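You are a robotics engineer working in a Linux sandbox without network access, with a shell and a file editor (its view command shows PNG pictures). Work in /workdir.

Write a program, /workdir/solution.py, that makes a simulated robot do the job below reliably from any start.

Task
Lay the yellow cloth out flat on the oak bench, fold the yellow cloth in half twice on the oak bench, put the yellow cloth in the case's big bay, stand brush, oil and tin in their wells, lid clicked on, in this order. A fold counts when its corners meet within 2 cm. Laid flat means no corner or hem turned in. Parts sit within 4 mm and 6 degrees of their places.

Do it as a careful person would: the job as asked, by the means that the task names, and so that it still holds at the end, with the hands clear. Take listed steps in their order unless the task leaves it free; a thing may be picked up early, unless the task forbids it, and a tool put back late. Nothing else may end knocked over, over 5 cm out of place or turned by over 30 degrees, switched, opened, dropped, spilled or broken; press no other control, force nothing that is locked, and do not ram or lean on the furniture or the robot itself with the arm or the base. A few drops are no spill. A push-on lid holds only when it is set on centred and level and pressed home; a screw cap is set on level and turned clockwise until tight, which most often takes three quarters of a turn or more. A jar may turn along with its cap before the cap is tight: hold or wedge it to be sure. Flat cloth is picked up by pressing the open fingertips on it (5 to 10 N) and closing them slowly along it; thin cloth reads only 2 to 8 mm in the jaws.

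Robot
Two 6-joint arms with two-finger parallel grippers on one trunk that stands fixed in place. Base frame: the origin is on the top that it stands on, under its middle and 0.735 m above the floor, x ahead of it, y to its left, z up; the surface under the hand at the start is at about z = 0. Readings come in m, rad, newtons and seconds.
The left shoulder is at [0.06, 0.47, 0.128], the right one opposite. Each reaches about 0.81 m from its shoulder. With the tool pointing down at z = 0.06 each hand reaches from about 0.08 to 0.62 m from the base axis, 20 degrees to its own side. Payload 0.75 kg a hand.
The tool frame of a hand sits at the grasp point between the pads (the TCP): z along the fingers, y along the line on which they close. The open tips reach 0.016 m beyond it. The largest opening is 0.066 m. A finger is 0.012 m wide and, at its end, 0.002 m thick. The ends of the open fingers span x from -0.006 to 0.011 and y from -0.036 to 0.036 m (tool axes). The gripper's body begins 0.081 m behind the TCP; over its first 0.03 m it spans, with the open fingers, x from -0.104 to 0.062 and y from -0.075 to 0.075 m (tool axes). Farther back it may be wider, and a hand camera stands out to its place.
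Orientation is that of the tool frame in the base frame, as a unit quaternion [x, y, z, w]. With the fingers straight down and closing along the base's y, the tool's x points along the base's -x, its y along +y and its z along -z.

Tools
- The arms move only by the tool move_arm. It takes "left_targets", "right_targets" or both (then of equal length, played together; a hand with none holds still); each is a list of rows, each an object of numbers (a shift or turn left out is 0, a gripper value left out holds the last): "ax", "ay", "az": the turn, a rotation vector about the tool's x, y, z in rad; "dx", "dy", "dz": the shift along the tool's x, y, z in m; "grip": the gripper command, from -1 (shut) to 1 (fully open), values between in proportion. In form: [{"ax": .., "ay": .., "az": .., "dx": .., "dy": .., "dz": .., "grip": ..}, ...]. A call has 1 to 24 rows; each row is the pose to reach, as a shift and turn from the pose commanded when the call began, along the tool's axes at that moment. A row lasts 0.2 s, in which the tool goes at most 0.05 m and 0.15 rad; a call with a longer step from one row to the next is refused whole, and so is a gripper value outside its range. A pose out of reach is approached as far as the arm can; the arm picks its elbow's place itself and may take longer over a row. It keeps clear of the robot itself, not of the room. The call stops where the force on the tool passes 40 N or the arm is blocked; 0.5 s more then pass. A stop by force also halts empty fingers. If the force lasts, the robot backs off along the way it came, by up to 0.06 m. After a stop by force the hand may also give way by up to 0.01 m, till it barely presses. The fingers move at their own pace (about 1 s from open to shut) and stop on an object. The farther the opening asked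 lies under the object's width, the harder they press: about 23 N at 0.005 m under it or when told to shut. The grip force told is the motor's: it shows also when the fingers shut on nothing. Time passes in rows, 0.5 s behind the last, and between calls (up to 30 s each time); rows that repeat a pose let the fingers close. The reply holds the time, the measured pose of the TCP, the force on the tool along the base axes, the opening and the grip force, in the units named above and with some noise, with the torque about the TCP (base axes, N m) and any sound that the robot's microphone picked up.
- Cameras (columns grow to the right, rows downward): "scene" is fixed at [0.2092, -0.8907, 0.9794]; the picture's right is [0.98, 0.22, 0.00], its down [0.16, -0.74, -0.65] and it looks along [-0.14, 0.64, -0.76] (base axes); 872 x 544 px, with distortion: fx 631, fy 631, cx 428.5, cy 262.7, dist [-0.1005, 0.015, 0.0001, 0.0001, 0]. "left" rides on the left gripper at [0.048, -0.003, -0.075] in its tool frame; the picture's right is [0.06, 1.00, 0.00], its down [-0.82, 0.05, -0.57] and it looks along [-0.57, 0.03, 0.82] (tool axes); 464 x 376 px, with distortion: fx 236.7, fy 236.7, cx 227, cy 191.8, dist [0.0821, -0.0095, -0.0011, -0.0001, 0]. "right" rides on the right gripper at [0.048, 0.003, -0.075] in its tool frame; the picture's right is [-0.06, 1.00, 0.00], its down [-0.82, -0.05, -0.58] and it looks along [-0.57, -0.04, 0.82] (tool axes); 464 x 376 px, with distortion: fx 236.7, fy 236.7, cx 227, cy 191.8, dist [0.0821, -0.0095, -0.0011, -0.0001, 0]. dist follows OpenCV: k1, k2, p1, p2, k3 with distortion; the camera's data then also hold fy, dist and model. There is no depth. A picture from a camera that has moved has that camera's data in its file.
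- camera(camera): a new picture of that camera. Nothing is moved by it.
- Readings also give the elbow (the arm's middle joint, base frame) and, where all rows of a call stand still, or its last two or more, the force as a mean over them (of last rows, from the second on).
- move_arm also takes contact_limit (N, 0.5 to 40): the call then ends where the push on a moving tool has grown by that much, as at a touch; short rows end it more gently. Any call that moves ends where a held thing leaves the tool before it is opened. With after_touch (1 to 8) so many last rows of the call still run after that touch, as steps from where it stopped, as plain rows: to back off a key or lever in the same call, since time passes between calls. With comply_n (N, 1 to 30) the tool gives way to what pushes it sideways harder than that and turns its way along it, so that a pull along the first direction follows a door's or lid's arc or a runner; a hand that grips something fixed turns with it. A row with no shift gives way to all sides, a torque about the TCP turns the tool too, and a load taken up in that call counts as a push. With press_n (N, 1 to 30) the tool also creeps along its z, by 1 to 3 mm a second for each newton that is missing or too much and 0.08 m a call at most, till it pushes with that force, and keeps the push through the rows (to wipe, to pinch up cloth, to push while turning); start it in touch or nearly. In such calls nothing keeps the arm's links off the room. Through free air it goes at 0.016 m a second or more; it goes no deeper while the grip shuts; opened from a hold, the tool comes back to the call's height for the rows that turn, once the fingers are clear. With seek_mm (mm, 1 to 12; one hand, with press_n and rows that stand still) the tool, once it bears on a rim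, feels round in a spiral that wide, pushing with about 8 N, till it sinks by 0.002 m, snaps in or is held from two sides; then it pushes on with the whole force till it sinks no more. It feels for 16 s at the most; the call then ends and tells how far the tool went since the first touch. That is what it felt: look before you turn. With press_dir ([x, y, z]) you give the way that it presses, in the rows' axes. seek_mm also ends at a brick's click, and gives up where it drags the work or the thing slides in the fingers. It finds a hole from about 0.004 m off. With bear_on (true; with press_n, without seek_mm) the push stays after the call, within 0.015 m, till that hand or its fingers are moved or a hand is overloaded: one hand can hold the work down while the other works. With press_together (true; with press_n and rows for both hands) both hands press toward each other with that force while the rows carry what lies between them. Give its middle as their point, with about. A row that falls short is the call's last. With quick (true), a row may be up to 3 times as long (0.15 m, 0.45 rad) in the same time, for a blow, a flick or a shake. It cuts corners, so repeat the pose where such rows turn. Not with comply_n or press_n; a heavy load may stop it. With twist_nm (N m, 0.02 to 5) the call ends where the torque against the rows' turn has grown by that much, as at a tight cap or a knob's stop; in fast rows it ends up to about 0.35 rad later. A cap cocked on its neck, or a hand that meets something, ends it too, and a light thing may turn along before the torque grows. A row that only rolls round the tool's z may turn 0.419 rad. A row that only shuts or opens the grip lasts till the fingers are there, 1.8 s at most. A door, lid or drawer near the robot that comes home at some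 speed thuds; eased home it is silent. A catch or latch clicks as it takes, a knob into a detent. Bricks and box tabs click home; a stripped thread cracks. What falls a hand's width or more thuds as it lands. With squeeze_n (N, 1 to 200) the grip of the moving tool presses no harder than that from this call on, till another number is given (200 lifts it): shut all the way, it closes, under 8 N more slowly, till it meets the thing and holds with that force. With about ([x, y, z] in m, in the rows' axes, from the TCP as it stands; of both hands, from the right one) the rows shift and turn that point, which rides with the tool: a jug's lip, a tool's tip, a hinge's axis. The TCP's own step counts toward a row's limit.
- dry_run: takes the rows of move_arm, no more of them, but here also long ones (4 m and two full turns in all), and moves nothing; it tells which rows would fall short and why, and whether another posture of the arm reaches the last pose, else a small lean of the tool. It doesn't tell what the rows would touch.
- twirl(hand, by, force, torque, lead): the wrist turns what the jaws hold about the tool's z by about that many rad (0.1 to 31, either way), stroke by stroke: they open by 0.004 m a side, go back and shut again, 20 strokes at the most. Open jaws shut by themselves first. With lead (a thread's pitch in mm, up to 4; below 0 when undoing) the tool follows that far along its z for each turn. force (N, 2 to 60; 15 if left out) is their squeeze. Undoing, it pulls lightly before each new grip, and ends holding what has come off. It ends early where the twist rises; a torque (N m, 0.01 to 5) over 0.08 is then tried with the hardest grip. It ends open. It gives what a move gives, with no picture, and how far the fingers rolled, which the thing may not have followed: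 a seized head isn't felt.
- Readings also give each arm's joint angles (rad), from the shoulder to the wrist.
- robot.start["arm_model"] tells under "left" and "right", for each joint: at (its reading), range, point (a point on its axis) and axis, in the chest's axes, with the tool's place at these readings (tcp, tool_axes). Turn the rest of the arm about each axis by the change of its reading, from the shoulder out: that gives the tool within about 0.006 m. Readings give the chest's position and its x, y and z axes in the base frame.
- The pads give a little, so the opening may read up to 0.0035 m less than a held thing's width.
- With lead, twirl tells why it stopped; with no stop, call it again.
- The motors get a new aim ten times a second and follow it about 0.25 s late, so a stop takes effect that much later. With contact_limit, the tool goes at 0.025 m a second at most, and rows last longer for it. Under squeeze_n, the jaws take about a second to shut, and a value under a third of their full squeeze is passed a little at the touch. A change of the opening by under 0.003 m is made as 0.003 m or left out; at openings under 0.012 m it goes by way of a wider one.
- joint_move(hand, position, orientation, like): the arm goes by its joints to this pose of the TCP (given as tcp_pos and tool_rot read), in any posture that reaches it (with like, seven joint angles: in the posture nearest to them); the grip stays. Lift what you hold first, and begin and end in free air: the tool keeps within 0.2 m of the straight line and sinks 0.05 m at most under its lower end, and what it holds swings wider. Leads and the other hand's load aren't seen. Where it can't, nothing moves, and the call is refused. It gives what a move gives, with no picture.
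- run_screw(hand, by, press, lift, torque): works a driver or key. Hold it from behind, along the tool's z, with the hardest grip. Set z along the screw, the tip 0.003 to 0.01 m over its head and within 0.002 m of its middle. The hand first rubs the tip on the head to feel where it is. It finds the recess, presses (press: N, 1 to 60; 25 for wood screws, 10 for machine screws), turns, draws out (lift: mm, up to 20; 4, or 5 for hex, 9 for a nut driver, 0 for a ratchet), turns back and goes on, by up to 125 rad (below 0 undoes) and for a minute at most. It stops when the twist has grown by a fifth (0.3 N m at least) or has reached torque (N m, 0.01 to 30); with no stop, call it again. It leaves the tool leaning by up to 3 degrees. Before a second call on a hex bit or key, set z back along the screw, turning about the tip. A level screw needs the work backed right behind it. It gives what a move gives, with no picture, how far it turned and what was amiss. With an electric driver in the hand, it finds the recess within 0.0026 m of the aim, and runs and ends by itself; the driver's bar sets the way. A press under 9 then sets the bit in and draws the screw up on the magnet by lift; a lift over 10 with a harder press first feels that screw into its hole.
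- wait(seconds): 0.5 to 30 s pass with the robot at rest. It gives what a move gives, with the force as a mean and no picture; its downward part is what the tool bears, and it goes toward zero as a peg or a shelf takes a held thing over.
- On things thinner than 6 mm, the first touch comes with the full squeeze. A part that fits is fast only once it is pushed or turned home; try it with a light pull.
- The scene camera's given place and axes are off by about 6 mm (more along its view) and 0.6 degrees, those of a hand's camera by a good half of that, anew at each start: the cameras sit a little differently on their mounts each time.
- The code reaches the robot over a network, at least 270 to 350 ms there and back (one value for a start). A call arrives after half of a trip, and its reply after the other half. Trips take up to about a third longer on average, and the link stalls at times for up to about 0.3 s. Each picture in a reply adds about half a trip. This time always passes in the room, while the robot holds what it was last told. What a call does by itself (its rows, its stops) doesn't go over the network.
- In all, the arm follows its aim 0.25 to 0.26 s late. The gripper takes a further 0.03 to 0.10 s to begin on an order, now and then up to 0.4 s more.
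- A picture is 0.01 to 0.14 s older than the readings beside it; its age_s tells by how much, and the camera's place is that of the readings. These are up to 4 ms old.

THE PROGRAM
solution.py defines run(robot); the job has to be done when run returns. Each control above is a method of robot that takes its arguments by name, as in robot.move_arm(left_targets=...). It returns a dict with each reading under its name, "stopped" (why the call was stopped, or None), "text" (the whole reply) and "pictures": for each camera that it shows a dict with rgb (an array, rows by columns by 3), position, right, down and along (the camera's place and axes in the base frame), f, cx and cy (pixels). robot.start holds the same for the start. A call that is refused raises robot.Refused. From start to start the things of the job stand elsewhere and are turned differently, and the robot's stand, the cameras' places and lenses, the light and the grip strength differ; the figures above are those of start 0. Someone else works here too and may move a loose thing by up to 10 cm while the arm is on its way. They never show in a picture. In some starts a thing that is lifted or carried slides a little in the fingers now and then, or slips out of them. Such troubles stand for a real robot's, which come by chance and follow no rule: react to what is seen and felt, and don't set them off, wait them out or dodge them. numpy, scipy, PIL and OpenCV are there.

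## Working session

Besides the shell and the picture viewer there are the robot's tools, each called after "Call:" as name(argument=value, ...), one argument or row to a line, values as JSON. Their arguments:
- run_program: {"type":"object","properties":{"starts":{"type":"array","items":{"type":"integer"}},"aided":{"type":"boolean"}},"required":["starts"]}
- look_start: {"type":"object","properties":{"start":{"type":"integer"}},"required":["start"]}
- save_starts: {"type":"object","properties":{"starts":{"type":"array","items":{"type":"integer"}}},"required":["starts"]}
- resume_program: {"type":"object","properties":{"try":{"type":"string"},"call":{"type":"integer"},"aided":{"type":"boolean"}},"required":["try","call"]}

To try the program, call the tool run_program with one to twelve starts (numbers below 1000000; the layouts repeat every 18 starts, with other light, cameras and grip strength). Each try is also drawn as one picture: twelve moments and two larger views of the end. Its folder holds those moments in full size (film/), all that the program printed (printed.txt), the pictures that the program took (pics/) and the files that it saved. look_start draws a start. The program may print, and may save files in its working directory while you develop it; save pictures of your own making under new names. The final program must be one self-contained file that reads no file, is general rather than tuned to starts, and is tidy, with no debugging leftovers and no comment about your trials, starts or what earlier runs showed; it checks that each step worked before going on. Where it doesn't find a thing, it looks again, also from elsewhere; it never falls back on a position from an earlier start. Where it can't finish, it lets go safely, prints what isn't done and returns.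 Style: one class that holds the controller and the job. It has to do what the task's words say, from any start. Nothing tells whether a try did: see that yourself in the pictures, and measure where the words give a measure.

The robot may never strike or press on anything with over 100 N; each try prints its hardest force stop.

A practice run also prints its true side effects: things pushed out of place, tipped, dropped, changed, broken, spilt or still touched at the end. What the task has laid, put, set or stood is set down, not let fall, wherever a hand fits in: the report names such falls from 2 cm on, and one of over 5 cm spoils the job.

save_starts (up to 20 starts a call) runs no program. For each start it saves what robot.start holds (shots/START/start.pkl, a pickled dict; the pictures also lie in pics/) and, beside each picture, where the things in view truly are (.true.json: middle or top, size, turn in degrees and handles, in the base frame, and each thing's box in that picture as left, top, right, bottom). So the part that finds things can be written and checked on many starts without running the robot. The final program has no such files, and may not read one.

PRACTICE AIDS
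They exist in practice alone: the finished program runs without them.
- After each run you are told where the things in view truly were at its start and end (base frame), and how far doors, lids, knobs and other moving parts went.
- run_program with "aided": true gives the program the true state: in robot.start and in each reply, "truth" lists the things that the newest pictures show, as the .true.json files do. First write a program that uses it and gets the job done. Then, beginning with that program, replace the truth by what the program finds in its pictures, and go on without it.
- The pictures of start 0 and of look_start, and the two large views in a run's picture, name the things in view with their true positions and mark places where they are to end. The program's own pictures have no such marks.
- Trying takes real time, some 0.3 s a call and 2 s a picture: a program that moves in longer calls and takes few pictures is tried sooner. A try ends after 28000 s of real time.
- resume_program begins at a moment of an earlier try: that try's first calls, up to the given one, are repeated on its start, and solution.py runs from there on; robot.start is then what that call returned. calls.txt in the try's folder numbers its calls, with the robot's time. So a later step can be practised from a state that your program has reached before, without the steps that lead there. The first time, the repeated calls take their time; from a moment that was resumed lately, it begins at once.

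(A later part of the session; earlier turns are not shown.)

```bash
cd /workdir/dev/parts; cat 40_cloth_do*
```

```text
    # ------------------------------------------------------------------ handling the cloth

    def press_way(self, hand):
        """The way to press, in the rows' axes, so that the soft arm pushes straight down."""
        arm = self.arms[hand]
        outward = unit(self.pose(hand)[0][:2] - arm.shoulder[:2])
        return (arm.command[1].T @ unit(at(-0.3 * outward, -1.0))).tolist()

    def holds_cloth(self, *hands):
        return all(0.0005 < self.opening(hand) < 0.02 for hand in hands)

    def plan_bite(self, hand, tip, sense, avoid=None):
        """A pinch at a tip of the cloth's outline: one finger beside the cloth, the other on it; or None.

        The hand tilts about its closing line where it must.
        """
        waist = heading(tip.point - self.arms[hand].shoulder[:2])
        yaw = waist + wrap(tip.inward + sense * np.pi / 2 - waist)
        for tilt in (0.0, 0.15, -0.15, 0.3, -0.3, 0.45, -0.45):
            bite = SimpleNamespace(**vars(tip), yaw=yaw, tilt=tilt)
            self.aim_bite(bite, bite.point, bite.layers)
            poses = [(at(xy, z), bite.rotation) for xy, z in ((bite.spot, 0.0), (bite.spot, 0.05), (bite.grip, 0.0))]
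            if self.things_gap(*poses[0], bite.opening) > 0.005 and all(
                    self.slack(hand, *pose) > 0.05 and room_gap(*pose) > 0.012
                    and (avoid is None or hands_gap(pose, avoid) > 0.015) for pose in poses):
                return bite
        return None

    @staticmethod
    def aim_bite(bite, point, layers):
        """Set where the jaws come down and end, and their roll, which lets the outer finger reach the bench."""
        bite.point = point
        bite.spot, bite.grip = (point + (share * bite.opening - bite.outside) * along(bite.inward) for share in (0.5, 1.0))
        roll = (layers - 0.65) * PRESSED_LAYER / (bite.opening - bite.outside - 0.006) * (bite.outside > 0)
        bite.rotation = hand_down(bite.yaw, bite.tilt * along(bite.yaw) + roll * along(bite.inward))

    def plan_bites(self, tips, senses):
        """Pinches for both hands (left, right), with a pose in which the left one waits for the right; or None."""
        left, free = self.plan_bite("left", tips[0], senses[0]), self.plan_bite("right", tips[1], senses[1])
        if not left or not free:
            return None
        tip, toward = at(left.grip, 0.016), heading(tips[1].point - tips[0].point)
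        best = None
        for lean, aside in [(0.0, 0.0), *product((0.35, 0.55, 0.75), (0.0, 0.6, -0.6, 1.1, -1.1))]:
            waiting = self.upright("left", tip, left.yaw, lean * along(toward + aside))
            clear = self.slack("left", tip, waiting) > 0.05 and min(room_gap(tip, waiting), self.things_gap(tip, waiting, 0.0)) > 0.01
            right = clear and self.plan_bite("right", tips[1], senses[1], (tip, waiting))
            cost = right and abs(left.tilt) + abs(right.tilt) + 0.2 * lean
            if right and (best is None or cost < best.cost):
                best = SimpleNamespace(left=left, right=right, waiting=waiting, cost=cost)
                if abs(right.tilt) <= abs(free.tilt):
                    break
        return best

    def sight_tip(self, hand, bite):
        """Where the hovering hand sees the tip that it is to pinch, or None."""
        view = self.look(hand)
        band = 0.018 if bite.pointed else 0.003
        points = at(bite.point, 0.0) + grid((-0.03, 0.04), (-band, band + 0.0005), 0.001, LAYER) @ about_z(bite.inward).T
        yellow = sample(view.yellowness - view.redness, project(view, points)) > 0.34
        inside = np.flatnonzero(np.convolve(yellow.any(1), np.ones(8), "valid") == 8)
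        if not len(inside):
            return None
        first = inside[0]
        if first == 0:
            return None if yellow[0].mean() > 0.5 else bite.point
        return points[first, int(round(np.nonzero(yellow[first:first + 3])[1].mean())), :2]

    def pinch(self, hand, bite):
        """Look at the tip, press the open fingertips down, close them toward the inner one and lift a little."""
        for again, extra in enumerate((0.0, -1.0, 1.5)):
            if self.travel(hand, at(bite.spot, 0.0) - 0.06 * bite.rotation[:, 2], bite.rotation, OPEN,
                           height=0.04 if again else 0.09):
                return False
            point = self.sight_tip(hand, bite)
            self.note("sighted", hand, None if point is None else ((point - bite.point) * 1000).round())
            if point is None:
                return False
            bite.opening += 0.004 * bool(again)
            self.aim_bite(bite, point, bite.layers + extra)
            spot, rotation, opening = bite.spot, bite.rotation, bite.opening
            if self.go(hand, *[(at(spot, z), rotation, opening) for z in (0.035, 0.007 + PRESSED_LAYER * bite.layers)], step=0.008):
                return False
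            position, axes = self.arms[hand].command
            shares = np.r_[np.zeros(4), np.linspace(0, 1, int(opening / 0.006) + 1), np.ones(4)]
            if self.send({hand: [(position + share * at(bite.grip - spot, 0.0), axes, (1 - share) * opening)
                                 for share in shares]}, press_n=8, press_dir=self.press_way(hand)):
                self.set_jaws([hand], [0.0] * 3)
            self.st(hand, 'closed')
            self.floor[hand] = self.pose(hand)[0][2] - PRESSED_LAYER * bite.layers - 0.005 * abs(bite.tilt)
            self.go(hand, *[(at(bite.grip, 0.02), rotation)] * 2)
            self.note("pinch", hand, bite.point, "yaw", round(bite.yaw, 2), "tilt", bite.tilt, "extra", extra, self.holds_cloth(hand), self.opening(hand))
            if self.holds_cloth(hand):
                return True
            self.set_jaws([hand], [0.02] * 2)
        return False

    def take(self, bites):
        """Pinch with the left hand and then with the right; if either fails, both let go."""
        self.make_room("right", (at(bites.left.spot, 0.05), bites.left.rotation))
        for hand, bite in zip(HANDS, (bites.left, bites.right)):
            if not self.pinch(hand, bite):
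                self.missed.append(bite.point)
                self.let_go(hand)
                if hand == "right":
                    self.set_down("left")
                return False
            if hand == "left":
                self.go("left", (at(bite.grip, 0.016), bites.waiting))
        return True

    def left_behind(self, hand, bite):
        """Whether the raised hand sees a layer that still lies where it pinched."""
        view = self.look(hand)
        pixels = project(view, at(bite.point, 0.0) + grid((0.002, 0.02), (-0.012, 0.012), 0.002, LAYER) @ about_z(bite.inward).T)
        seen = in_picture(view, pixels) & (sample(view.robot, pixels) < 0.5)
        yellow = sample(view.yellowness - view.redness, pixels) > 0.34
        self.note("left behind", hand, seen.mean().round(2), (yellow & seen).sum() / max(1, seen.sum()))
        return (yellow & seen).sum() > 0.3 * max(seen.sum(), 20)

    def hang(self, bites, middle, span, yaws):
        """Lift the pinched cloth until it hangs from both hands, side by side over `middle`."""
        left, right = bites.left.grip, bites.right.grip
        start, angle, apart = (left + right) / 2, heading(left - right), norm(left - right)
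        first = {"left": bites.left.yaw, "right": bites.right.yaw}
        self.move_pair(*[self.pair(start + share * (middle - start), apart + share * (span - apart), z,
                                   {hand: first[hand] + share * (yaws[hand] - first[hand]) for hand in HANDS},
                                   angle + share * wrap(np.pi / 2 - angle))
                         for share, z in ((0.0, 0.05), (0.1, 0.13), (0.35, 0.22), (0.7, 0.3), (1.0, 0.34))], step=0.03)

    def set_down(self, *hands):
        """Lower these hands to the bench and let the cloth go."""
        self.move({hand: [(at(self.pose(hand)[0], 0.012), self.pose(hand)[1])] for hand in hands}, step=0.02)
        self.let_go(*hands)

    def let_go(self, *hands, rise=0.08):
        """Open the jaws a little where they are and draw the hands back."""
        self.set_jaws(hands, [min(OPEN, max(self.opening(hand) for hand in hands) + 0.014)] * 2)
        poses = {hand: self.pose(hand) for hand in hands}
        self.move({hand: [(tip - 0.025 * rotation[:, 2] + z * UP, rotation) for z in (0.005, rise)]
                   for hand, (tip, rotation) in poses.items()}, step=0.015)

    def let_go_flat(self, layers, forward, spots):
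        """Let go of an edge that lies toward `forward`, and press out the arches which the pinches leave in it.

        `spots` are where the shut fingertips press, forward and outward of where they held it.
        """
        grips = {hand: self.pose(hand) for hand in HANDS}
        across = unit(grips["left"][0] - grips["right"][0])[:2]

        def visit(stops, **options):
            self.move({hand: [(at(tip[:2] + ahead * forward + side * out * across, self.floor[hand] + z), rotation, opening)
                              for ahead, out, z, opening in stops]
                       for (hand, (tip, rotation)), side in zip(grips.items(), (1, -1))}, **options)

        stack = LAYER * layers
        visit([(0.0, 0.0, stack + 0.005, 0.016)] * 2 + [(0.012, 0.0, stack + 0.012, 0.016), (0.024, 0.0, stack + 0.03, 0.016),
                                                      (0.02, 0.0, 0.055, 0.016)], step=0.008)
        self.C("released")
        visit([(*spots[0], 0.055, 0.0)] * 2)
        for spot in spots:
            visit([(*spot, z, 0.0) for z in (stack + 0.018, stack + 0.006, stack / 2 - 0.004, stack / 2 - 0.004, stack + 0.018)],
                  step=0.008, free=False)
            self.C("ironed")
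        visit([(*spots[-1], 0.09, 0.02)])

    def pair(self, middle, span, z, yaws, angle=np.pi / 2, lean=(0.0, 0.0)):
        """Poses of both hands, `span` apart with the left one toward `angle`, leaning apart as far as needed."""
        best = (-np.inf, None)
        for apart, both in product(np.arange(0.0, 0.75, 0.07), (0.0, 0.1, 0.2)):
            poses = {}
            for hand, side in zip(HANDS, (1, -1)):
                tip = at(middle + side * span / 2 * along(angle), z)
                poses[hand] = (tip, self.upright(hand, tip, yaws[hand], lean - (both + side * apart) * along(angle)))
            gap = min(hands_gap(*poses.values()) - 0.025, *(room_gap(*pose) - 0.015 for pose in poses.values()))
            best = max(best, (gap - 0.01 * apart, poses), key=lambda entry: entry[0])
            if gap > 0:
                return poses
        return best[1]

    def move_pair(self, *pairs, **options):
        return self.move({hand: [pair[hand] for pair in pairs] for hand in HANDS}, **options)

    # ------------------------------------------------------------------ laying the cloth flat

    def plan_spread(self, tips, middle):
        """How the hands take these two tips (left, right) and turn to lay the cloth by them, or None."""
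        across = tips[0].point - tips[1].point
        side = np.sign(cross(middle - tips[1].point, across))
        swing = wrap(np.pi / 2 - heading(across))
        plans = []
        for senses in product((1, -1), repeat=2):
            bites = self.plan_bites(tips, senses)
            if bites:
                yaws = {hand: bite.yaw + swing + np.clip(wrap(heading([side, -sign]) - bite.inward - swing), -0.9, 0.9)
                        for hand, bite, sign in zip(HANDS, (bites.left, bites.right), (1, -1))}
                roll = max(abs(yaws["left"] + 1), abs(yaws["right"] - 1))
                if roll < 2.45:
                    plans.append(SimpleNamespace(bites=bites, yaws=yaws, side=side, tips=tips,
                                                 cost=0.6 * bites.cost + 0.1 * roll + 0.5 * max(0, abs(swing) - 1.3)))
        return min(plans, key=lambda plan: plan.cost, default=None)

    def choose_spread(self, cloth):
        """The best two tips to spread the cloth by: like corners, an edge's length apart and on one side of it."""
        last = self.last_round
        gained = cloth.area > last.area + 0.012
        tips = self.cloth_tips(cloth)
        for tip in tips:
            if any(norm(tip.point - point) < 0.05 for point in last.points):
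                tip.score += -1.5 if not gained else 0.1 if last.edge else -0.5
            tip.score += 0.2 * self.chance.random() - sum(norm(tip.point - point) < 0.03 for point in self.missed[-4:])
            if last.edge and cloth.area < 0.058:
                tip.opening, tip.outside = 0.05, -0.008
        rated = []
        for two in combinations(tips, 2):
            two = sorted(two, key=lambda tip: -tip.point[1])
            across = two[0].point - two[1].point
            offsets = cross(unit(across), cloth.outline - two[1].point)
            beyond = min(offsets.max(), -offsets.min())
            if norm(across) > 0.12:
                rated.append((two[0].score + two[1].score - 10 * beyond
                              - 5 * max(0, 0.29 - norm(across)) - 30 * max(0, norm(across) - 0.33), two))
        plans = []
        for rating, two in sorted(rated, key=lambda entry: -entry[0]):
            if plans and rating < max(score for score, _ in plans):
                break
            for order in (two, two[::-1]):
                plan = self.plan_spread(order, cloth.middle) if order[0].point[1] > order[1].point[1] - 0.08 else None
                if plan:
                    plans.append((rating - plan.cost, plan))
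        return max(plans, key=lambda entry: entry[0], default=(0, None))[1]

    def stretch(self, middle, span, z, yaws):
        """Draw the hands apart until the soft arms lag because the cloth is taut; returns the taut length."""
        least = 0.003
        while span < 0.335 and self.holds_cloth(*HANDS):
            span += 0.012
            self.move_pair(self.pair(middle, span, z, yaws), step=0.004, free=False)
            lag = span - norm(self.pose("left")[0] - self.pose("right")[0])
            least = min(least, max(lag, 0.0))
            if lag - least > 0.006:
                return span - 1.8 * lag
        return span

    def spread(self, cloth, plan):
        """Take two tips, lift the cloth, stretch it and lay it down while drawing it along the bench."""
        if not self.take(plan.bites):
            return
        span = min(norm(plan.bites.left.grip - plan.bites.right.grip), 0.27)
        middle = CLOTH_SPOT + [0.06 * plan.side, 0.0]
        self.hang(plan.bites, middle, span, plan.yaws)
        span = self.stretch(middle, span, 0.34, plan.yaws)
        self.C(f"span {span:.3f} {self.opening('left')} {self.opening('right')}")
        y = CLOTH_SPOT[1] + max(0.0, span - 0.28) / 2
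        stages = LAY_NEAR if plan.side > 0 else LAY_FAR
        holding = [hand for hand in HANDS if self.holds_cloth(hand)]
        if len(holding) == 1:
            hand, = holding
            self.park(other(hand))
            tips = [np.array([x, y, z]) for x, z in stages]
            self.go(hand, *[(tip, self.upright(hand, tip, plan.yaws[hand])) for tip in tips], step=0.025)
        elif holding:
            self.move_pair(*[self.pair(np.array([x, y]), span, z, plan.yaws, lean=np.array([2.5 * max(0, x - 0.48), 0.0]))
                             for x, z in stages], step=0.02)
        edge = self.holds_cloth(*HANDS) and 0.245 < span < 0.305
        self.missed = []
        self.last_round = SimpleNamespace(points=[self.pose(hand)[0][:2] for hand in holding], edge=edge, area=cloth.area)
        if edge:
            self.let_go_flat(1, np.array([-plan.side, 0.0]), CORNER_SPOTS)
        else:
            self.let_go(*(holding or HANDS))
```

```bash
cd /workdir/dev/parts; cat 45_fold* 60_things* 90*; cd ..; cat hooks.py exp4.py ed.py build.py
```

```text
    # ------------------------------------------------------------------ folding

    def plan_first_fold(self, box):
        """How the hands take the two far corners of the flat cloth, or None."""
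        ends = [box.tips[np.argmax(box.tips @ [1, side])] for side in (1, -1)]
        inward = heading(ends[0] - ends[1]) + np.pi / 2
        plans = [(0.8 * (left + right), self.plan_bites([cloth_tip(ends[0], inward + np.pi / 4 + left),
                                                         cloth_tip(ends[1], inward - np.pi / 4 - right)], (1, -1)))
                 for left, right in product((0.0, 0.25, 0.5), repeat=2)]
        return min((plan for plan in plans if plan[1]), key=lambda plan: plan[0] + plan[1].cost, default=(0, None))[1]

    def plan_second_fold(self, box):
        """How the hands take the right end of the folded strip, beside its open corners and beside its fold; or None."""
        far, near = (box.corners[np.argmax(box.corners @ way)] for way in ([1, -1], [-1, -1]))
        across = unit(far - near)
        first = far - FOLDS[1].inset[1] * across
        return self.plan_bites([cloth_tip(point, heading(across) + np.pi / 2, layers=2, pointed=False)
                                for point in (first, first - FOLDS[1].span * across)], (1, -1))

    def corner_ahead(self, hand, line, z):
        """The corner on this hand's side of the cloth that lies on the bench beyond x = `line`, or None."""
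        view = self.look(hand)
        cloth = self.map_cloth([view], z)
        if cloth is None or (cloth.outline[:, 0] > line).sum() < 30:
            return None
        reach = np.where(cloth.outline[:, 0] > line, cloth.outline @ [1.0, 1.0 if hand == "left" else -1.0], -np.inf)
        corner = cloth.outline[reach.argmax()]
        around = project(view, edge_ring(at(corner, z), 0.006, 12)[0])
        seen = in_picture(view, around).all() and sample(view.robot, around).max() < 0.5
        angle = tip_angles(cloth.outline, 14)[reach.argmax()]
        self.note("corner", hand, corner, seen, angle)
        return corner if seen and angle < 2.5 else None

    def lay_lower_half(self, fold, yaws):
        """Draw the hanging cloth backwards over the bench; returns its trailing corners if they lie well."""
        looking = {"left": -1.35, "right": 1.35}
        stages = [(0.37, 0.34, 0.0), (0.32, 0.3, 0.0), (0.25, 0.27, 0.0), (0.18, 0.25, 0.3), (0.09, 0.205, 0.7),
                  (0.0, 0.15, 1.0), (0.035, 0.14, 1.0)]
        self.move_pair(*[self.pair(np.add(fold.back, [x, 0.0]), fold.span, z,
                                   {hand: yaws[hand] + share * (looking[hand] - yaws[hand]) for hand in HANDS},
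                                   lean=np.array([0.2 * share, 0.0])) for x, z, share in stages], step=0.02)
        self.call("wait", seconds=0.5)
        corners = [self.corner_ahead(hand, fold.back[0] + 0.1, LAYER * fold.layers) for hand in HANDS]
        self.gaps('half')
        if any(corner is None for corner in corners) or abs(norm(corners[0] - corners[1]) - fold.width) > 0.025:
            return None
        return np.array(corners)

    def took_all(self, bites):
        """Raise the pinched edge to see that no layer stays on the bench; if one does, put the edge back."""
        left, right = bites.left, bites.right
        middle, inward, yaws = (left.grip + right.grip) / 2, along(left.inward), {"left": left.yaw, "right": right.yaw}
        span, angle = norm(left.grip - right.grip), heading(left.grip - right.grip)
        self.move_pair(self.pair(middle + 0.025 * inward, span, 0.06, yaws, angle), step=0.015)
        self.C("raised")
        if self.holds_cloth(*HANDS) and not self.left_behind("left", left) and not self.left_behind("right", right):
            return True
        self.move_pair(*[self.pair(middle, span, z, yaws, angle) for z in (0.03, 0.012)], step=0.015)
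        self.let_go_flat(left.layers, -inward, EDGE_SPOTS)
        return False

    def fold(self, fold, bites):
        """Hang the cloth from an edge, lay its lower half down backwards and its upper half forwards onto it.

        Returns the corners beneath, which the held ones were put on, or None.
        """
        if not self.take(bites):
            return None
        if fold.layers > 1 and not self.took_all(bites):
            return None
        swing = wrap(np.pi / 2 - heading(bites.left.grip - bites.right.grip))
        yaws = {"left": bites.left.yaw + swing, "right": bites.right.yaw + swing}
        self.hang(bites, np.add(fold.back, [0.3, 0.0]), fold.span, yaws)
        self.gaps('hang')
        for tries_left in (2, 1, 0):
            corners = self.lay_lower_half(fold, yaws)
            if corners is not None or not tries_left or not self.holds_cloth(*HANDS):
                break
            self.move_pair(*[self.pair(np.add(fold.back, [x, 0.0]), fold.span, z, yaws) for x, z in ((0.12, 0.28), (0.25, 0.35))])
        if corners is None or not self.holds_cloth(*HANDS):
            self.move_pair(self.pair(np.add(fold.back, [0.0, 0.0]), fold.span, 0.012, yaws), step=0.02)
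            self.let_go(*HANDS)
            return None
        angle = heading(corners[0] - corners[1])
        forward = along(angle - np.pi / 2)
        start = np.add(fold.back, [0.035, 0.0])
        target = corners[0] - fold.inset[0] * forward - (fold.inset[1] + fold.span / 2) * along(angle)
        turned = {hand: yaw + angle - np.pi / 2 for hand, yaw in yaws.items()}
        self.move_pair(*[self.pair(start + share * (target - start), fold.span, z, turned,
                                   np.pi / 2 + min(1, 2 * share) * (angle - np.pi / 2))
                         for share, z in ((0.35, 0.125), (0.6, 0.1), (0.82, 0.06), (0.96, 0.03))], step=0.02)
        self.move_pair(self.pair(target, fold.span, 0.008 + 2 * LAYER * fold.layers, turned, angle), step=0.01)
        self.gaps('down'); self.st('left'); self.st('right')
        held = self.holds_cloth(*HANDS)
        self.let_go_flat(2 * fold.layers, forward, CORNER_SPOTS if fold.layers == 1 else EDGE_SPOTS)
        self.gaps('folded')
        return corners if held else None

    def count_folds(self, cloth, box):
        """How often the cloth lies folded, going by its outline; None unless it is flat or neatly folded."""
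        if box is None:
            return None
        short, long = sorted((box.sides[::2], box.sides[1::2]), key=sum)
        if short.min() > 0.29 and cloth.area > 0.089 and box.bulge < 0.012:
            return 0 if (box.blunt < np.where(box.points < 2.05, 0.028, 0.016)).all() else None
        if long.min() > 0.29 and 0.135 < short.min() and short.max() < 0.175 and box.bulge < 0.014:
            return 1
        if box.sides.min() > 0.13 and box.sides.max() < 0.185 and box.bulge < 0.02:
            return 2
        return None

    def fold_cloth(self):
        """Lay the cloth flat and fold it twice, starting over where a fold has gone wrong; returns its outline."""
        made, spot = None, None
        for _ in range(ROUNDS):
            cloth = self.survey_cloth(spot, 0.003 + LAYER * (made or 0))
            box = self.fit_box(cloth)
            seen = self.count_folds(cloth, box)
            self.state_log(cloth, box, seen, made)
            made = seen if seen in (0, made) else None
            if made == 2:
                return box
            bites = None if made is None else (self.plan_first_fold, self.plan_second_fold)[made](box)
            if bites:
                made += self.fold(FOLDS[made], bites) is not None
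                self.last_round = SimpleNamespace(points=[np.add(FOLDS[0].back, [0.05, y]) for y in (-0.15, 0.15)], edge=True, area=1.0)
                spot = np.add(FOLDS[made == 2].back, [0.11, 0.0])
                continue
            plan = self.choose_spread(cloth)
            self.maps[-1]["tips"] = plan and plan.tips
            if plan is None:
                raise Unfinished("the cloth lies where the hands cannot take it")
            self.spread(cloth, plan)
            made, spot = None, CLOTH_SPOT
        raise Unfinished("the cloth could not be laid flat and folded")

    def stow(self, box):
        """Draw the folded cloth by the middle of its right edge over the case's wall into the bay."""
        hand = "right"
        far, near = (box.corners[np.argmax(box.corners @ way)] for way in ([1, -1], [-1, -1]))
        inward = heading(far - near) + np.pi / 2
        bite = self.plan_bite(hand, cloth_tip((far + near) / 2, inward, layers=4, pointed=False), -1)
        self.park("left")
        if bite is None or not self.pinch(hand, bite):
            self.let_go(hand)
            return
        self.go(hand, (at(bite.grip + 0.015 * along(inward), 0.055), bite.rotation), step=0.015)
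        self.gaps('raised')
        self.left_behind(hand, bite)
        start, goal = bite.grip, self.from_case(BAY_MIDDLE + [0.0, -0.045, 0.0])[:2]
        swing = wrap(self.case[2] + np.pi / 2 - inward)
        tips = [(at(start + [min(1, 2 * share), share] * (goal - start), z), min(1, 2 * share))
                for share, z in ((0.1, 0.06), (0.5, 0.06), (0.75, 0.055), (0.92, 0.04), (1.0, 0.02))]
        self.go(hand, *[(tip, self.upright(hand, tip, bite.yaw + share * swing)) for tip, share in tips], step=0.012)
        self.gaps('in')
        self.let_go(hand)
        self.gaps('bay')
    # ------------------------------------------------------------------ handling the things

    def plan_grasp(self, hand, name, goal, yaws=None):
        """The hand's rotations at a thing and at the goal for its foot, the thing staying upright; or None."""
        thing = THINGS[name]
        opening = min(OPEN, thing.width + 0.024)
        best = (0.0, None)
        for tilt in (0.0, 0.15, -0.15, 0.3, -0.3, 0.45, -0.45):
            choices = []
            for foot, jaws, allowed in ((self.feet[name], opening, None), (goal, thing.width + 0.008, yaws)):
                waist = heading(foot[:2] - self.arms[hand].shoulder[:2])
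                rated = []
                for yaw in waist + np.arange(-2.4, 2.41, 0.2) if allowed is None else allowed:
                    rotation = hand_down(yaw, tilt * along(yaw))
                    poses = [(foot + (thing.hold + z) * UP, rotation) for z in (0.0, thing.height - thing.hold + 0.03)]
                    if all(self.slack(hand, *pose) > 0.08 and room_gap(*pose) > 0.01 for pose in poses):
                        gap = self.things_gap(*poses[0], jaws, name)
                        rated.append((min(gap, 0.012) - 0.001 * abs(yaw - waist), rotation))
                choices.append(max(rated, key=lambda entry: entry[0], default=(-1.0, None)))
            rating = min(rating for rating, _ in choices) + 0.003 - 0.02 * abs(tilt)
            if rating > best[0] or (best[1] is None and rating > -0.01):
                best = (rating, SimpleNamespace(first=choices[0][1], last=choices[1][1], opening=opening))
            if best[0] > 0.008:
                break
        return best[1]

    def holds(self, hand, name):
        return abs(self.opening(hand) - THINGS[name].width + 0.0015) < 0.006

    def grasp(self, hand, name, plan):
        """Come down on a thing, looking at it twice on the way, and close the jaws on it."""
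        thing = THINGS[name]
        tip = self.feet[name] + (thing.height + 0.09) * UP
        self.make_room(other(hand), (tip, plan.first))
        self.travel(hand, tip, self.reachable(hand, tip, plan.first), OPEN)
        self.refine(hand, name)
        self.go(hand, (self.feet[name] + (thing.height + 0.02) * UP, plan.first))
        self.settle(hand)
        self.refine(hand, name)
        self.go(hand, *[(self.feet[name] + z * UP, plan.first, plan.opening) for z in (thing.height + 0.01, thing.hold)], step=0.015)
        self.settle(hand)
        self.st(hand, 'at grasp')
        self.set_jaws([hand], [0.0] * 3, squeeze_n=20)
        self.st(hand, 'closed')
        tip, rotation = self.pose(hand)
        self.held = rotation.T @ (self.feet.pop(name) - tip)
        return self.holds(hand, name)

    def carry(self, hand, name, foot, rotation, height):
        """Take the held thing to where its foot is at `foot`, keeping that at least `height` up on the way."""
        start = self.pose(hand)
        rise = -(start[1] @ self.held)[2]
        way = self.route(hand, start, (foot - rotation @ self.held, rotation), height + rise)
        self.go(hand, *way, step=0.03)
        return self.holds(hand, name)

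    def release(self, hand, name, foot):
        """Open the jaws a little and draw the hand up off the thing."""
        thing = THINGS[name]
        self.set_jaws([hand], [min(OPEN, thing.width + 0.009)] * 2, squeeze_n=200)
        tip, rotation = self.pose(hand)
        self.go(hand, (at(tip, foot[2] + thing.height + 0.025), rotation), step=0.015)
        self.feet[name] = foot

    def shift(self, hand, name, spot):
        """Stand a thing on another spot of the bench."""
        foot = at(spot, 0.0)
        plan = self.plan_grasp(hand, name, foot)
        self.grasp(hand, name, plan)
        self.carry(hand, name, foot + 0.01 * UP, plan.last, 0.1)
        self.tt(name, hand)
        self.pic(hand, 'held')
        self.go(hand, (foot - 0.001 * UP - plan.last @ self.held, plan.last), step=0.004, free=False)
        self.st(hand, 'down')
        self.tt(name, hand)
        self.release(hand, name, foot)
        self.tt(name, hand)

    def seat(self, name):
        """Put a thing from the bench into its well, or the lid onto the tin."""
        hand = "right"
        x, y, _ = WELLS["tin" if name == "lid" else name]
        rim, floor = (CASE_FLOOR + THINGS["tin"].height, 0.021) if name == "lid" else (CASE_BLOCK, CASE_FLOOR)
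        foot = self.from_case([x, y, floor])
        yaws = self.case[2] + (np.array([np.pi / 4, 3 * np.pi / 4, -np.pi / 4]) if name in ("tin", "lid") else np.array([np.pi / 2]))
        plan = self.plan_grasp(hand, name, foot, yaws)
        self.grasp(hand, name, plan)
        self.carry(hand, name, at(foot, rim + 0.03), plan.last, 0.055)
        self.settle(hand)
        self.pic(hand, 'over well')
        self.tt(name, hand, foot)
        self.go(hand, (at(foot, rim + 0.004) - plan.last @ self.held, plan.last), step=0.008)
        self.settle(hand, within=0.0006)
        self.st(hand, 'rim')
        self.tt(name, hand, foot)
        self.go(hand, (at(foot, rim - 0.005) - plan.last @ self.held, plan.last), step=0.003, free=False)
        self.st(hand, 'in')
        self.tt(name, hand, foot)
        tip, rotation = self.pose(hand)
        if (tip + rotation @ self.held)[2] > rim - 0.0025:
            self.set_jaws([hand], [0.0] * 3, press_n=8, seek_mm=5, press_dir=self.press_way(hand))
            self.st(hand, 'seek')
            self.tt(name, hand, foot)
        self.set_jaws([hand], [0.0] * 10, press_n=20 if name == "lid" else 4, press_dir=self.press_way(hand))
        self.st(hand, 'pressed')
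        self.tt(name, hand, foot)
        self.release(hand, name, foot)
        self.tt(name, hand, foot)
        self.go(hand, (self.pose(hand)[0] + 0.05 * UP, plan.last, OPEN))
        self.pic(hand, 'seated')


def run(robot):
    Job(robot).work()
import sys,time,pickle,copy,traceback,os; sys.path.insert(0,'/workdir/dev')
from job import *
import job as J
np.set_printoptions(precision=4, suppress=True, linewidth=170)
class Dev(Job):
    """logging wrapper: log.txt, log.pkl (views), checkpoints ck_<call>.pkl"""
    def __init__(s,robot,resume=None):
        if resume:
            s.__dict__.update(pickle.load(open(resume,'rb'))); s.robot=robot
            if 'left_tcp_pos' in robot.start: s.reading=robot.start
        else:
            s.n=0; s.truth=robot.start.get('truth'); s.start0=robot.start; Job.__init__(s,robot)
        s.views=[]; s.t0=time.time(); s.f=open('log.txt','w',buffering=1); s.tag=''
    def say(s,*a): print(f"[{s.n} t={s.reading['clock']:.0f} rt={time.time()-s.t0:.0f}]",*a,file=s.f)
    def note(s,*a): s.say(*a)
    def call(s,control,**k):
        s.n+=1; r=Job.call(s,control,**k)
        if r.get('truth'): s.truth=r['truth']
        if control!='camera':
            ex=[l[:150] for l in r['text'].split('\n') if not l.startswith(('left_','right_','chest','clock','left joints','right joints'))]
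            if ex: s.say('   !',ex)
        return r
    def thing(s,name):
        for t in s.truth or []:
            if t['name'].endswith(name): return t
    def look(s,camera):
        v=Job.look(s,camera); cl=s.thing('cloth')
        e={k:x for k,x in v.__dict__.items() if k in('camera','dist','lens','given','angles','opening','pos','rot','tool')}
        e.update(png=cv2.imencode('.png',v.rgb)[1],tag=s.tag or sys._getframe(1).f_code.co_name,truth=s.truth,n=s.n); s.views.append(e)
        s.say(f'  pic {len(s.views)-1} {camera} {e["tag"]}',(cl['own_corners'],cl['lies_open']) if cl else ''); s.tag=''
        return v
    def pic(s,camera,tag=''): s.tag=tag or '-'; return s.look(camera)
    def st(s,h,tag=''):
        r=s.reading; p=s.pose(h)[0]; s.say(tag,h,p,'off',((p-s.arms[h].goal[0])*1e3).round(1),'F',r[h+'_force'],'open',r[h+'_opening'],r[h+'_grip_force'])
    def cal(s):
        """cached calibration"""
        import hashlib
        key=hashlib.md5(np.round(s.start0['pictures']['scene']['position'],4).tobytes()+np.round(s.start0['left_tcp_pos'],2).tobytes()).hexdigest()[:8]
        f=f'/workdir/cache/{key}.pkl'
        if os.path.exists(f):
            s.__dict__.update(pickle.load(open(f,'rb')))
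            for h in HANDS: s.sync(h)
            s.park(*HANDS)
        else:
            s.calibrate()
            s.say([(x.view.camera[0],len(x.points),round(float(np.sqrt(np.mean(s.misfit(x,s.case,None)**2))),1)) for x in s.sightings if x.thing=='case'])
            for x in s.sightings:
                for k in ('rgb','light','redness','yellowness','case_red','robot'): x.view.__dict__.pop(k,None)
            pickle.dump({k:getattr(s,k) for k in ('errors','case','wood','sightings')},open(f,'wb'))
            s.park(*HANDS)
        s.say('case',s.case); [s.say(k,(v*1e3).round(0)) for k,v in s.errors.items()]
    def state(s):
        d={k:v for k,v in s.__dict__.items() if k not in('robot','views','f','t0')}
        return d
    def ck(s,tag=''):
        pickle.dump(s.state(),open(f'ck_{s.n}.pkl','wb')); s.say('CHECKPOINT',tag,s.n)
    def finish(s):
        d=s.state(); d['sightings']=[]
        pickle.dump(dict(views=s.views,state=d),open('log.pkl','wb')); s.say('END')
def launch(cls,robot,resume=None):
    s=cls(robot,resume)
    try: s.work()
    except Exception: traceback.print_exc(file=s.f); print(traceback.format_exc()[-600:])
    finally: s.finish()
class Off(Job):
    """offline replay of logged views"""
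    def __init__(s,run):
        L=pickle.load(open(f'/workdir/runs/{run}/log.pkl','rb')); s.__dict__.update(L['state']); s.L=L['views']
    def note(s,*a): print(*a)
    def view(s,i,relocate=True):
        e=s.L[i]; v=SimpleNamespace(**e); v.rgb=cv2.imdecode(e['png'],1)
        if relocate: s.locate(v,s.errors[v.camera])
        s.colour(v); return v
    def thing(s,name,i=None):
        for e in (s.L if i is None else [s.L[i]]):
            for t in e['truth'] or []:
                if t['name'].endswith(name): return t
from exp import *
import re
def here(): return int(re.search(r'start(\d+)',os.getcwd()).group(1)) if 'start' in os.getcwd() else -1
FULL={'brush':'brush','oil':'bottle','tin':'wax tin','lid':'lid'}
mm=lambda a:np.round(np.asarray(a)*1e3).astype(int).tolist()
class M(Dev):
    C=Base.C; T=Base.T
    def __init__(s,*a):
        Dev.__init__(s,*a); s.maps=[]; s.i0=0
    def gaps(s,tag):
        T=s.T(); s.C(tag); s.say('GAPS',tag,[(i,j,int(norm(T[i]-T[j])*1e3)) for i,j in combinations(range(4),2) if norm(T[i]-T[j])<0.12])
    def survey_cloth(s,*a,**k):
        s.i0=len(s.views); return Dev.survey_cloth(s,*a,**k)
    def state_log(s,cl,b,seen,made):
        s.gaps('survey'); s.say('STATE seen',seen,'made',made,'area',round(cl.area,4),'open',s.thing('cloth')['lies_open'],b and (mm(b.sides),mm(b.bulge),mm(b.blunt),b.points.round(1).tolist()))
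        s.maps.append(dict(views=range(s.i0,len(s.views)),tips=None,truth=s.T(),tag=f'{seen}')); s.made=made; s.ck('survey')
    def tr(s,name):
        t=s.thing(FULL[name])
        if t: s.__dict__.setdefault('last',{})[name]=t
        return s.last[name]
    def tt(s,name,hand,goal=None):
        t=s.tr(name); f=at(t['centre'],t['foot_top_z'][0]); tip,R=s.pose(hand)
        s.say('   TRUE',name,(f*1e3).round(),'tilt',t['tilt'],'model-true',((tip+R@s.held-f)*1e3).round(1),'' if goal is None else ('true-goal',((f-goal)*1e3).round(1)))
    def true_feet(s):
        for n in THINGS:
            try: t=s.tr(n); s.feet[n]=at(t['centre'],0)
            except Exception: s.say('no truth',n)
class N(M):
    def old(s,run,n):
        o=Off(run); m=[m for m in o.maps if o.L[m['views'][-1]]['n']==n][0]
        cl=s.map_cloth([o.view(i) for i in m['views']],0.003+LAYER*(s.made or 0)); return cl,s.fit_box(cl)
    def slow_pinch(s,hand,bite,force=8,stages=(0.0,.3,.55,.8,1.0)):
        s.travel(hand, at(bite.spot, 0.0) - 0.06 * bite.rotation[:, 2], bite.rotation, OPEN, height=0.09)
        s.aim_bite(bite, s.sight_tip(hand,bite), bite.layers)
        spot, rotation, opening = bite.spot, bite.rotation, bite.opening
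        s.go(hand, *[(at(spot, z), rotation, opening) for z in (0.035, 0.006 + LAYER * bite.layers)], step=0.008)
        last=0
        for st in stages:
            position, axes = s.arms[hand].command
            shares=np.zeros(4) if st==0 else np.linspace(last,st,4)[1:]
            s.send({hand: [(position + (share-last) * at(bite.grip - spot, 0.0), axes, (1 - share) * opening) for share in shares]}, press_n=force, press_dir=s.press_way(hand),bear_on=True)
            last=st; s.st(hand,f'stage {st}'); s.C(); s.pic(hand,f'{st}')
        for z in (0.025,0.06,0.12):
            s.go(hand,(at(bite.grip+0.3*(z-.025)*along(bite.inward),z),rotation),step=0.02); s.C(f'z{z}'); s.pic(hand,f'z{z}')
    def edge_trial(s,hand,point,inward,sense,opening=0.06,outside=0.008,roll=0.06,force=8,pics=True,lift=0.09):
        tip=cloth_tip(np.array(point),inward,2,False,opening); tip.outside=outside
        b=s.plan_bite(hand,tip,sense); s.make_room(other(hand),(at(b.spot,.05),b.rotation))
        s.travel(hand, at(b.spot, 0.06), b.rotation, OPEN, height=0.09)
        s.aim_bite(b, s.sight_tip(hand,b), 2)
        R=hand_down(b.yaw,b.tilt*along(b.yaw)+roll*along(inward)); s.C('before')
        s.go(hand, *[(at(b.spot, z), R, opening) for z in (0.035, 0.008)], step=0.008)
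        position, axes = s.arms[hand].command
        shares = np.r_[np.zeros(4), np.linspace(0, 1, int(opening / 0.007) + 1), np.ones(3)]
        s.send({hand: [(position + share * at(b.grip - b.spot, 0.0), axes, (1 - share) * opening) for share in shares]}, press_n=force, press_dir=s.press_way(hand))
        s.st(hand,f'closed tilt {b.tilt} grip {mm(b.grip)}'); s.C('closed'); pics and s.pic(hand,'closed')
        g=s.pose(hand)[0][:2]
        s.go(hand,(at(g,0.025),R),(at(g+0.025*along(inward),lift),R),step=0.015); s.C('up'); s.pic(hand,'up')
        s.go(hand,(at(g,0.025),R),(at(g,0.01),R),step=0.015)
        s.go(hand,(at(g-0.012*along(inward),0.01),R,0.024),(at(g-0.02*along(inward),0.02),R,0.024),(at(g-0.04*along(inward),0.035),R,0.024),(at(g-0.04*along(inward),0.06),R,OPEN),step=0.006); s.C('released')
        pics and s.pic(hand,'rel')
def sub(p,pairs):
    p='/workdir/dev/parts/'+p; s=open(p).read()
    for a,b in pairs:
        assert s.count(a)==1,(p,a,s.count(a))
        s=s.replace(a,b)
    open(p,'w').write(s)
def between(p,start,end,new):
    p='/workdir/dev/parts/'+p; s=open(p).read(); i=s.index(start); j=s.index(end,i) if end else len(s)
    open(p,'w').write(s[:i]+new+s[j:])
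H,MO,CA,SEE,DO,FO,TS,TD,WK='00_head.py','10_motion.py','20_calib.py','30_cloth_see.py','40_cloth_do.py','45_fold.py','50_things_see.py','60_things_do.py','90_work.py'
import glob
open('/workdir/dev/job.py','w').write(''.join(open(f).read() for f in sorted(glob.glob('/workdir/dev/parts/*.py'))))
```

```bash
cd /workdir; cat runs/044_start13/log.txt | cut -c1-220 | head -70; ls runs/044_start13 runs/044_start13/film; cat dev/close.py dev/show.py dev/exp.py | head -120
```

```text
[120 t=258 rt=1] -0.15 0.15 0.45 [-0.2435 -0.6367 -0.7317]
[122 t=264 rt=7]   pic 0 left sight_tip ([[0.35, -0.064, 0.001], [0.354, -0.05, 0.006], [0.319, 0.25, 0.008], [0.33, 0.246, 0.001]], 0.5)
[122 t=264 rt=7] sighted left [ 0. -3.]
[124 t=271 rt=27] closed left [ 0.3243 -0.0173  0.0054] off [-4.5 26.2 -3.6] F [5.2, -14.6, 11.6] open 0.0071 20.6
[125 t=273 rt=32] pinch left [ 0.3308 -0.0624] yaw -3.04 tilt -0.15 extra 0.0 True 0.0028
[128 t=280 rt=59]   pic 1 right sight_tip ([[0.345, -0.021, 0.005], [0.354, 0.002, 0.021], [0.32, 0.247, 0.008], [0.331, 0.244, 0.001]], 0.47)
[128 t=280 rt=59] sighted right [ 0. 26.]
[130 t=288 rt=91] closed right [ 0.2256 -0.0016  0.0066] off [-1.7 23.5 -2.4] F [-1.8, -11.3, 11.1] open 0.0069 19.4
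[131 t=289 rt=97] pinch right [ 0.2293 -0.044 ] yaw 0.11 tilt 0.15 extra 0.0 True 0.0069
[132 t=291 rt=110] CLOTH raised [[337, 2, 44], [356, 13, 65], [316, 245, 4], [327, 241, 1]] 0.39 0.083
[133 t=291 rt=113]   pic 2 left left_behind ([[0.338, 0.002, 0.044], [0.356, 0.013, 0.066], [0.316, 0.245, 0.004], [0.327, 0.241, 0.001]], 0.39)
[133 t=291 rt=113] left behind left 1.0 0.0
[134 t=291 rt=116]   pic 3 right left_behind ([[0.338, 0.002, 0.044], [0.356, 0.013, 0.066], [0.316, 0.245, 0.004], [0.327, 0.241, 0.001]], 0.39)
[134 t=291 rt=116] left behind right 1.0 0.0
[135 t=297 rt=140] CLOTH hang [[449, 25, 322], [435, 42, 341], [466, -49, 67], [480, -37, 65]] 0.09 0.358
[135 t=297 rt=140] GAPS hang [(0, 1, 29), (2, 3, 18)]
[139 t=307 rt=197]   pic 4 left corner_ahead ([[0.185, 0.028, 0.132], [0.173, 0.043, 0.155], [0.329, -0.013, 0.001], [0.325, 0.002, 0.005]], 0.19)
[139 t=307 rt=197] corner left [0.3229 0.0049] True 1.9538835864328954
[140 t=307 rt=200]   pic 5 right corner_ahead ([[0.185, 0.028, 0.132], [0.173, 0.043, 0.155], [0.329, -0.013, 0.001], [0.325, 0.002, 0.005]], 0.19)
[140 t=307 rt=200] CLOTH half [[185, 28, 132], [173, 43, 155], [329, -13, 1], [325, 2, 5]] 0.19 0.169
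[140 t=307 rt=200] GAPS half [(0, 1, 29), (2, 3, 16)]
[145 t=321 rt=257]   pic 6 left corner_ahead ([[0.187, 0.027, 0.127], [0.175, 0.042, 0.15], [0.338, -0.028, 0.001], [0.33, -0.008, 0.004]], 0.2)
[145 t=321 rt=257] corner left [ 0.327  -0.0044] True 1.9779046034144243
[146 t=321 rt=260]   pic 7 right corner_ahead ([[0.187, 0.027, 0.127], [0.176, 0.042, 0.15], [0.338, -0.028, 0.001], [0.33, -0.008, 0.004]], 0.2)
[146 t=321 rt=260] CLOTH half [[187, 27, 127], [176, 42, 150], [338, -28, 1], [330, -8, 4]] 0.2 0.168
[146 t=321 rt=260] GAPS half [(0, 1, 29), (2, 3, 21)]
[151 t=336 rt=319]   pic 8 left corner_ahead ([[0.186, 0.025, 0.128], [0.175, 0.04, 0.152], [0.333, -0.026, 0.001], [0.326, -0.005, 0.003]], 0.2)
[151 t=336 rt=319] corner left [ 0.3223 -0.0017] True 1.910126981394993
[152 t=336 rt=322]   pic 9 right corner_ahead ([[0.186, 0.025, 0.128], [0.175, 0.04, 0.152], [0.333, -0.026, 0.001], [0.326, -0.005, 0.003]], 0.2)
[152 t=336 rt=322] corner right [ 0.3293 -0.0472] True 1.521250886190692
[152 t=336 rt=322] CLOTH half [[186, 25, 128], [175, 40, 152], [333, -26, 1], [326, -5, 3]] 0.2 0.164
[152 t=336 rt=322] GAPS half [(0, 1, 30), (2, 3, 22)]
[156 t=344 rt=355]   pic 10 scene survey_cloth ([[0.171, 0.038, 0.001], [0.16, 0.048, 0.017], [0.331, -0.048, 0.001], [0.328, -0.026, 0.003]], 0.28)
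[159 t=352 rt=362]   pic 11 right look_down ([[0.171, 0.038, 0.001], [0.16, 0.048, 0.017], [0.331, -0.048, 0.001], [0.328, -0.026, 0.003]], 0.28)
[162 t=362 rt=373]   pic 12 left look_down ([[0.171, 0.038, 0.001], [0.16, 0.048, 0.017], [0.331, -0.048, 0.001], [0.328, -0.026, 0.003]], 0.28)
[162 t=362 rt=374] CLOTH survey [[171, 38, 1], [160, 48, 17], [331, -48, 1], [328, -26, 3]] 0.28 0.035
[162 t=362 rt=374] GAPS survey [(0, 1, 21), (2, 3, 22)]
[162 t=362 rt=374] STATE seen 2 made 2 area 0.0261 open 0.28 ([165, 204, 87, 218], 20, [4, 9, 10, 4], [2.5, 2.3, 2.6, 2.4])
[162 t=362 rt=374] CHECKPOINT survey 162
[166 t=371 rt=386]   pic 13 scene survey_cloth ([[0.171, 0.038, 0.001], [0.16, 0.048, 0.017], [0.331, -0.048, 0.001], [0.328, -0.026, 0.003]], 0.28)
[168 t=375 rt=390]   pic 14 right look_down ([[0.171, 0.038, 0.001], [0.16, 0.048, 0.017], [0.331, -0.048, 0.001], [0.328, -0.026, 0.003]], 0.28)
[170 t=380 rt=395]   pic 15 left look_down ([[0.171, 0.038, 0.001], [0.16, 0.048, 0.017], [0.331, -0.048, 0.001], [0.328, -0.026, 0.003]], 0.28)
[170 t=380 rt=396] CLOTH survey [[171, 38, 1], [160, 48, 17], [331, -48, 1], [328, -26, 3]] 0.28 0.035
[170 t=380 rt=396] GAPS survey [(0, 1, 21), (2, 3, 22)]
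[170 t=380 rt=396] STATE seen None made None area 0.0262 open 0.28 ([200, 96, 215, 161], 22, [11, 13, 4, 4], [2.4, 2.8, 2.5, 2.6])
[170 t=380 rt=396] CHECKPOINT survey 170
[170 t=380 rt=396] END
runs/044_start13:
calls.txt
ck_162.pkl
ck_170.pkl
film
film.png
log.pkl
log.txt
pics
printed.txt
solution.py

runs/044_start13/film:
00_258s.png
01_271s.png
02_288s.png
03_288s.png
04_305s.png
05_321s.png
06_340s.png
07_345s.png
08_367s.png
09_367s.png
10_372s.png
11_381s.png
from hooks import *
from mont import mont
from show import findrun
ims=[]
for run in sys.argv[1].split(','):
  o=Off(findrun(run))
  for i in (eval(sys.argv[4]) if len(sys.argv)>4 else range(len(o.L))):
    if i>=len(o.L): continue
    v=o.view(i); im=v.rgb[...,::-1].copy(); cl=o.thing('cloth',i)
    if v.camera=='scene': continue
    if cl:
      for k,(u,w) in enumerate(project(v,cl['own_corners'])):
        if abs(u)<2000 and abs(w)<2000: cv2.circle(im,(int(u),int(w)),3,(255,0,0),1); cv2.putText(im,str(k),(int(u)+4,int(w)-4),0,.4,(255,0,0),1)
    ims.append((im[0:250,50:410],f'{i} {v.camera} {v.tag}'))
cv2.imwrite('/workdir/tmp/a.png',mont(ims,int(sys.argv[2]),int(sys.argv[3])))
import sys; sys.path.insert(0,'/workdir/dev')
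from hooks import *
from mont import mont
import glob
def findrun(r):
    return r if '_' in r else os.path.basename(sorted(glob.glob('/workdir/runs/*_start'+r))[-1])
if __name__=='__main__':
    ims=[]
    for run in sys.argv[1].split(','):
        run=findrun(run); o=Off(run)
        idx=eval(sys.argv[2]) if sys.argv[2]!='all' else range(len(o.L))
        for i in idx:
            if i>=len(o.L) or i<-len(o.L): continue
            v=o.view(i); im=v.rgb[...,::-1].copy(); cl=o.thing('cloth',i)
            if cl:
                for k,(u,w) in enumerate(project(v,cl['own_corners'])):
                    if abs(u)<2000 and abs(w)<2000: cv2.circle(im,(int(u),int(w)),3,(255,0,0),1); cv2.putText(im,str(k),(int(u)+4,int(w)-4),0,.4,(255,0,0),1)
            if v.camera=='scene':
                u,w=project(v,[0.28,0.03,0.06]); k=v.lens[0,0]/norm(v.pos-[.28,0,0])*.42; W=int(2*k); H=int(W*376/464)
                u=int(np.clip(u-W/2,0,im.shape[1]-W)); w=int(np.clip(w-H/2,0,im.shape[0]-H)); im=im[w:w+H,u:u+W]
            ims.append((im,f"{run.split('start')[1]}:{i%len(o.L)} {v.camera} {v.tag}"))
    cv2.imwrite('/workdir/tmp/a.png',mont(ims,int(sys.argv[3]) if len(sys.argv)>3 else 4,int(sys.argv[4]) if len(sys.argv)>4 else 400))
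from hooks import *
class Base(Dev):
    def C(s,tag=''):
        t=s.thing('cloth'); s.say('CLOTH',tag,(np.array(t['own_corners'])*1000).round().astype(int).tolist(),t['lies_open'],t['top_z']); return np.array(t['own_corners'])[:,:2]
    def T(s): return np.array(s.thing('cloth')['own_corners'])
    def pdir(s,h):
        out=unit(s.pose(h)[0][:2]-s.arms[h].shoulder[:2]); return (s.arms[h].command[1].T@unit(at(-0.3*out,-1))).tolist()
    def pinch(s,h,xy,R,opening=0.055,press=8):
        s.travel(h,at(xy,0.025),R,opening,height=0.05)
        r=s.go(h,(at(xy,0.008),R),step=0.006)
        s.set_jaws([h],[opening]*5+list(np.linspace(opening,0,int(opening/0.007)+1))[1:]+[0],press_n=press,press_dir=s.pdir(h)); s.st(h,'closed')
        s.go(h,(at(xy,0.016),R),(at(xy,0.016),R))
        return s.opening(h)>0.0005
```

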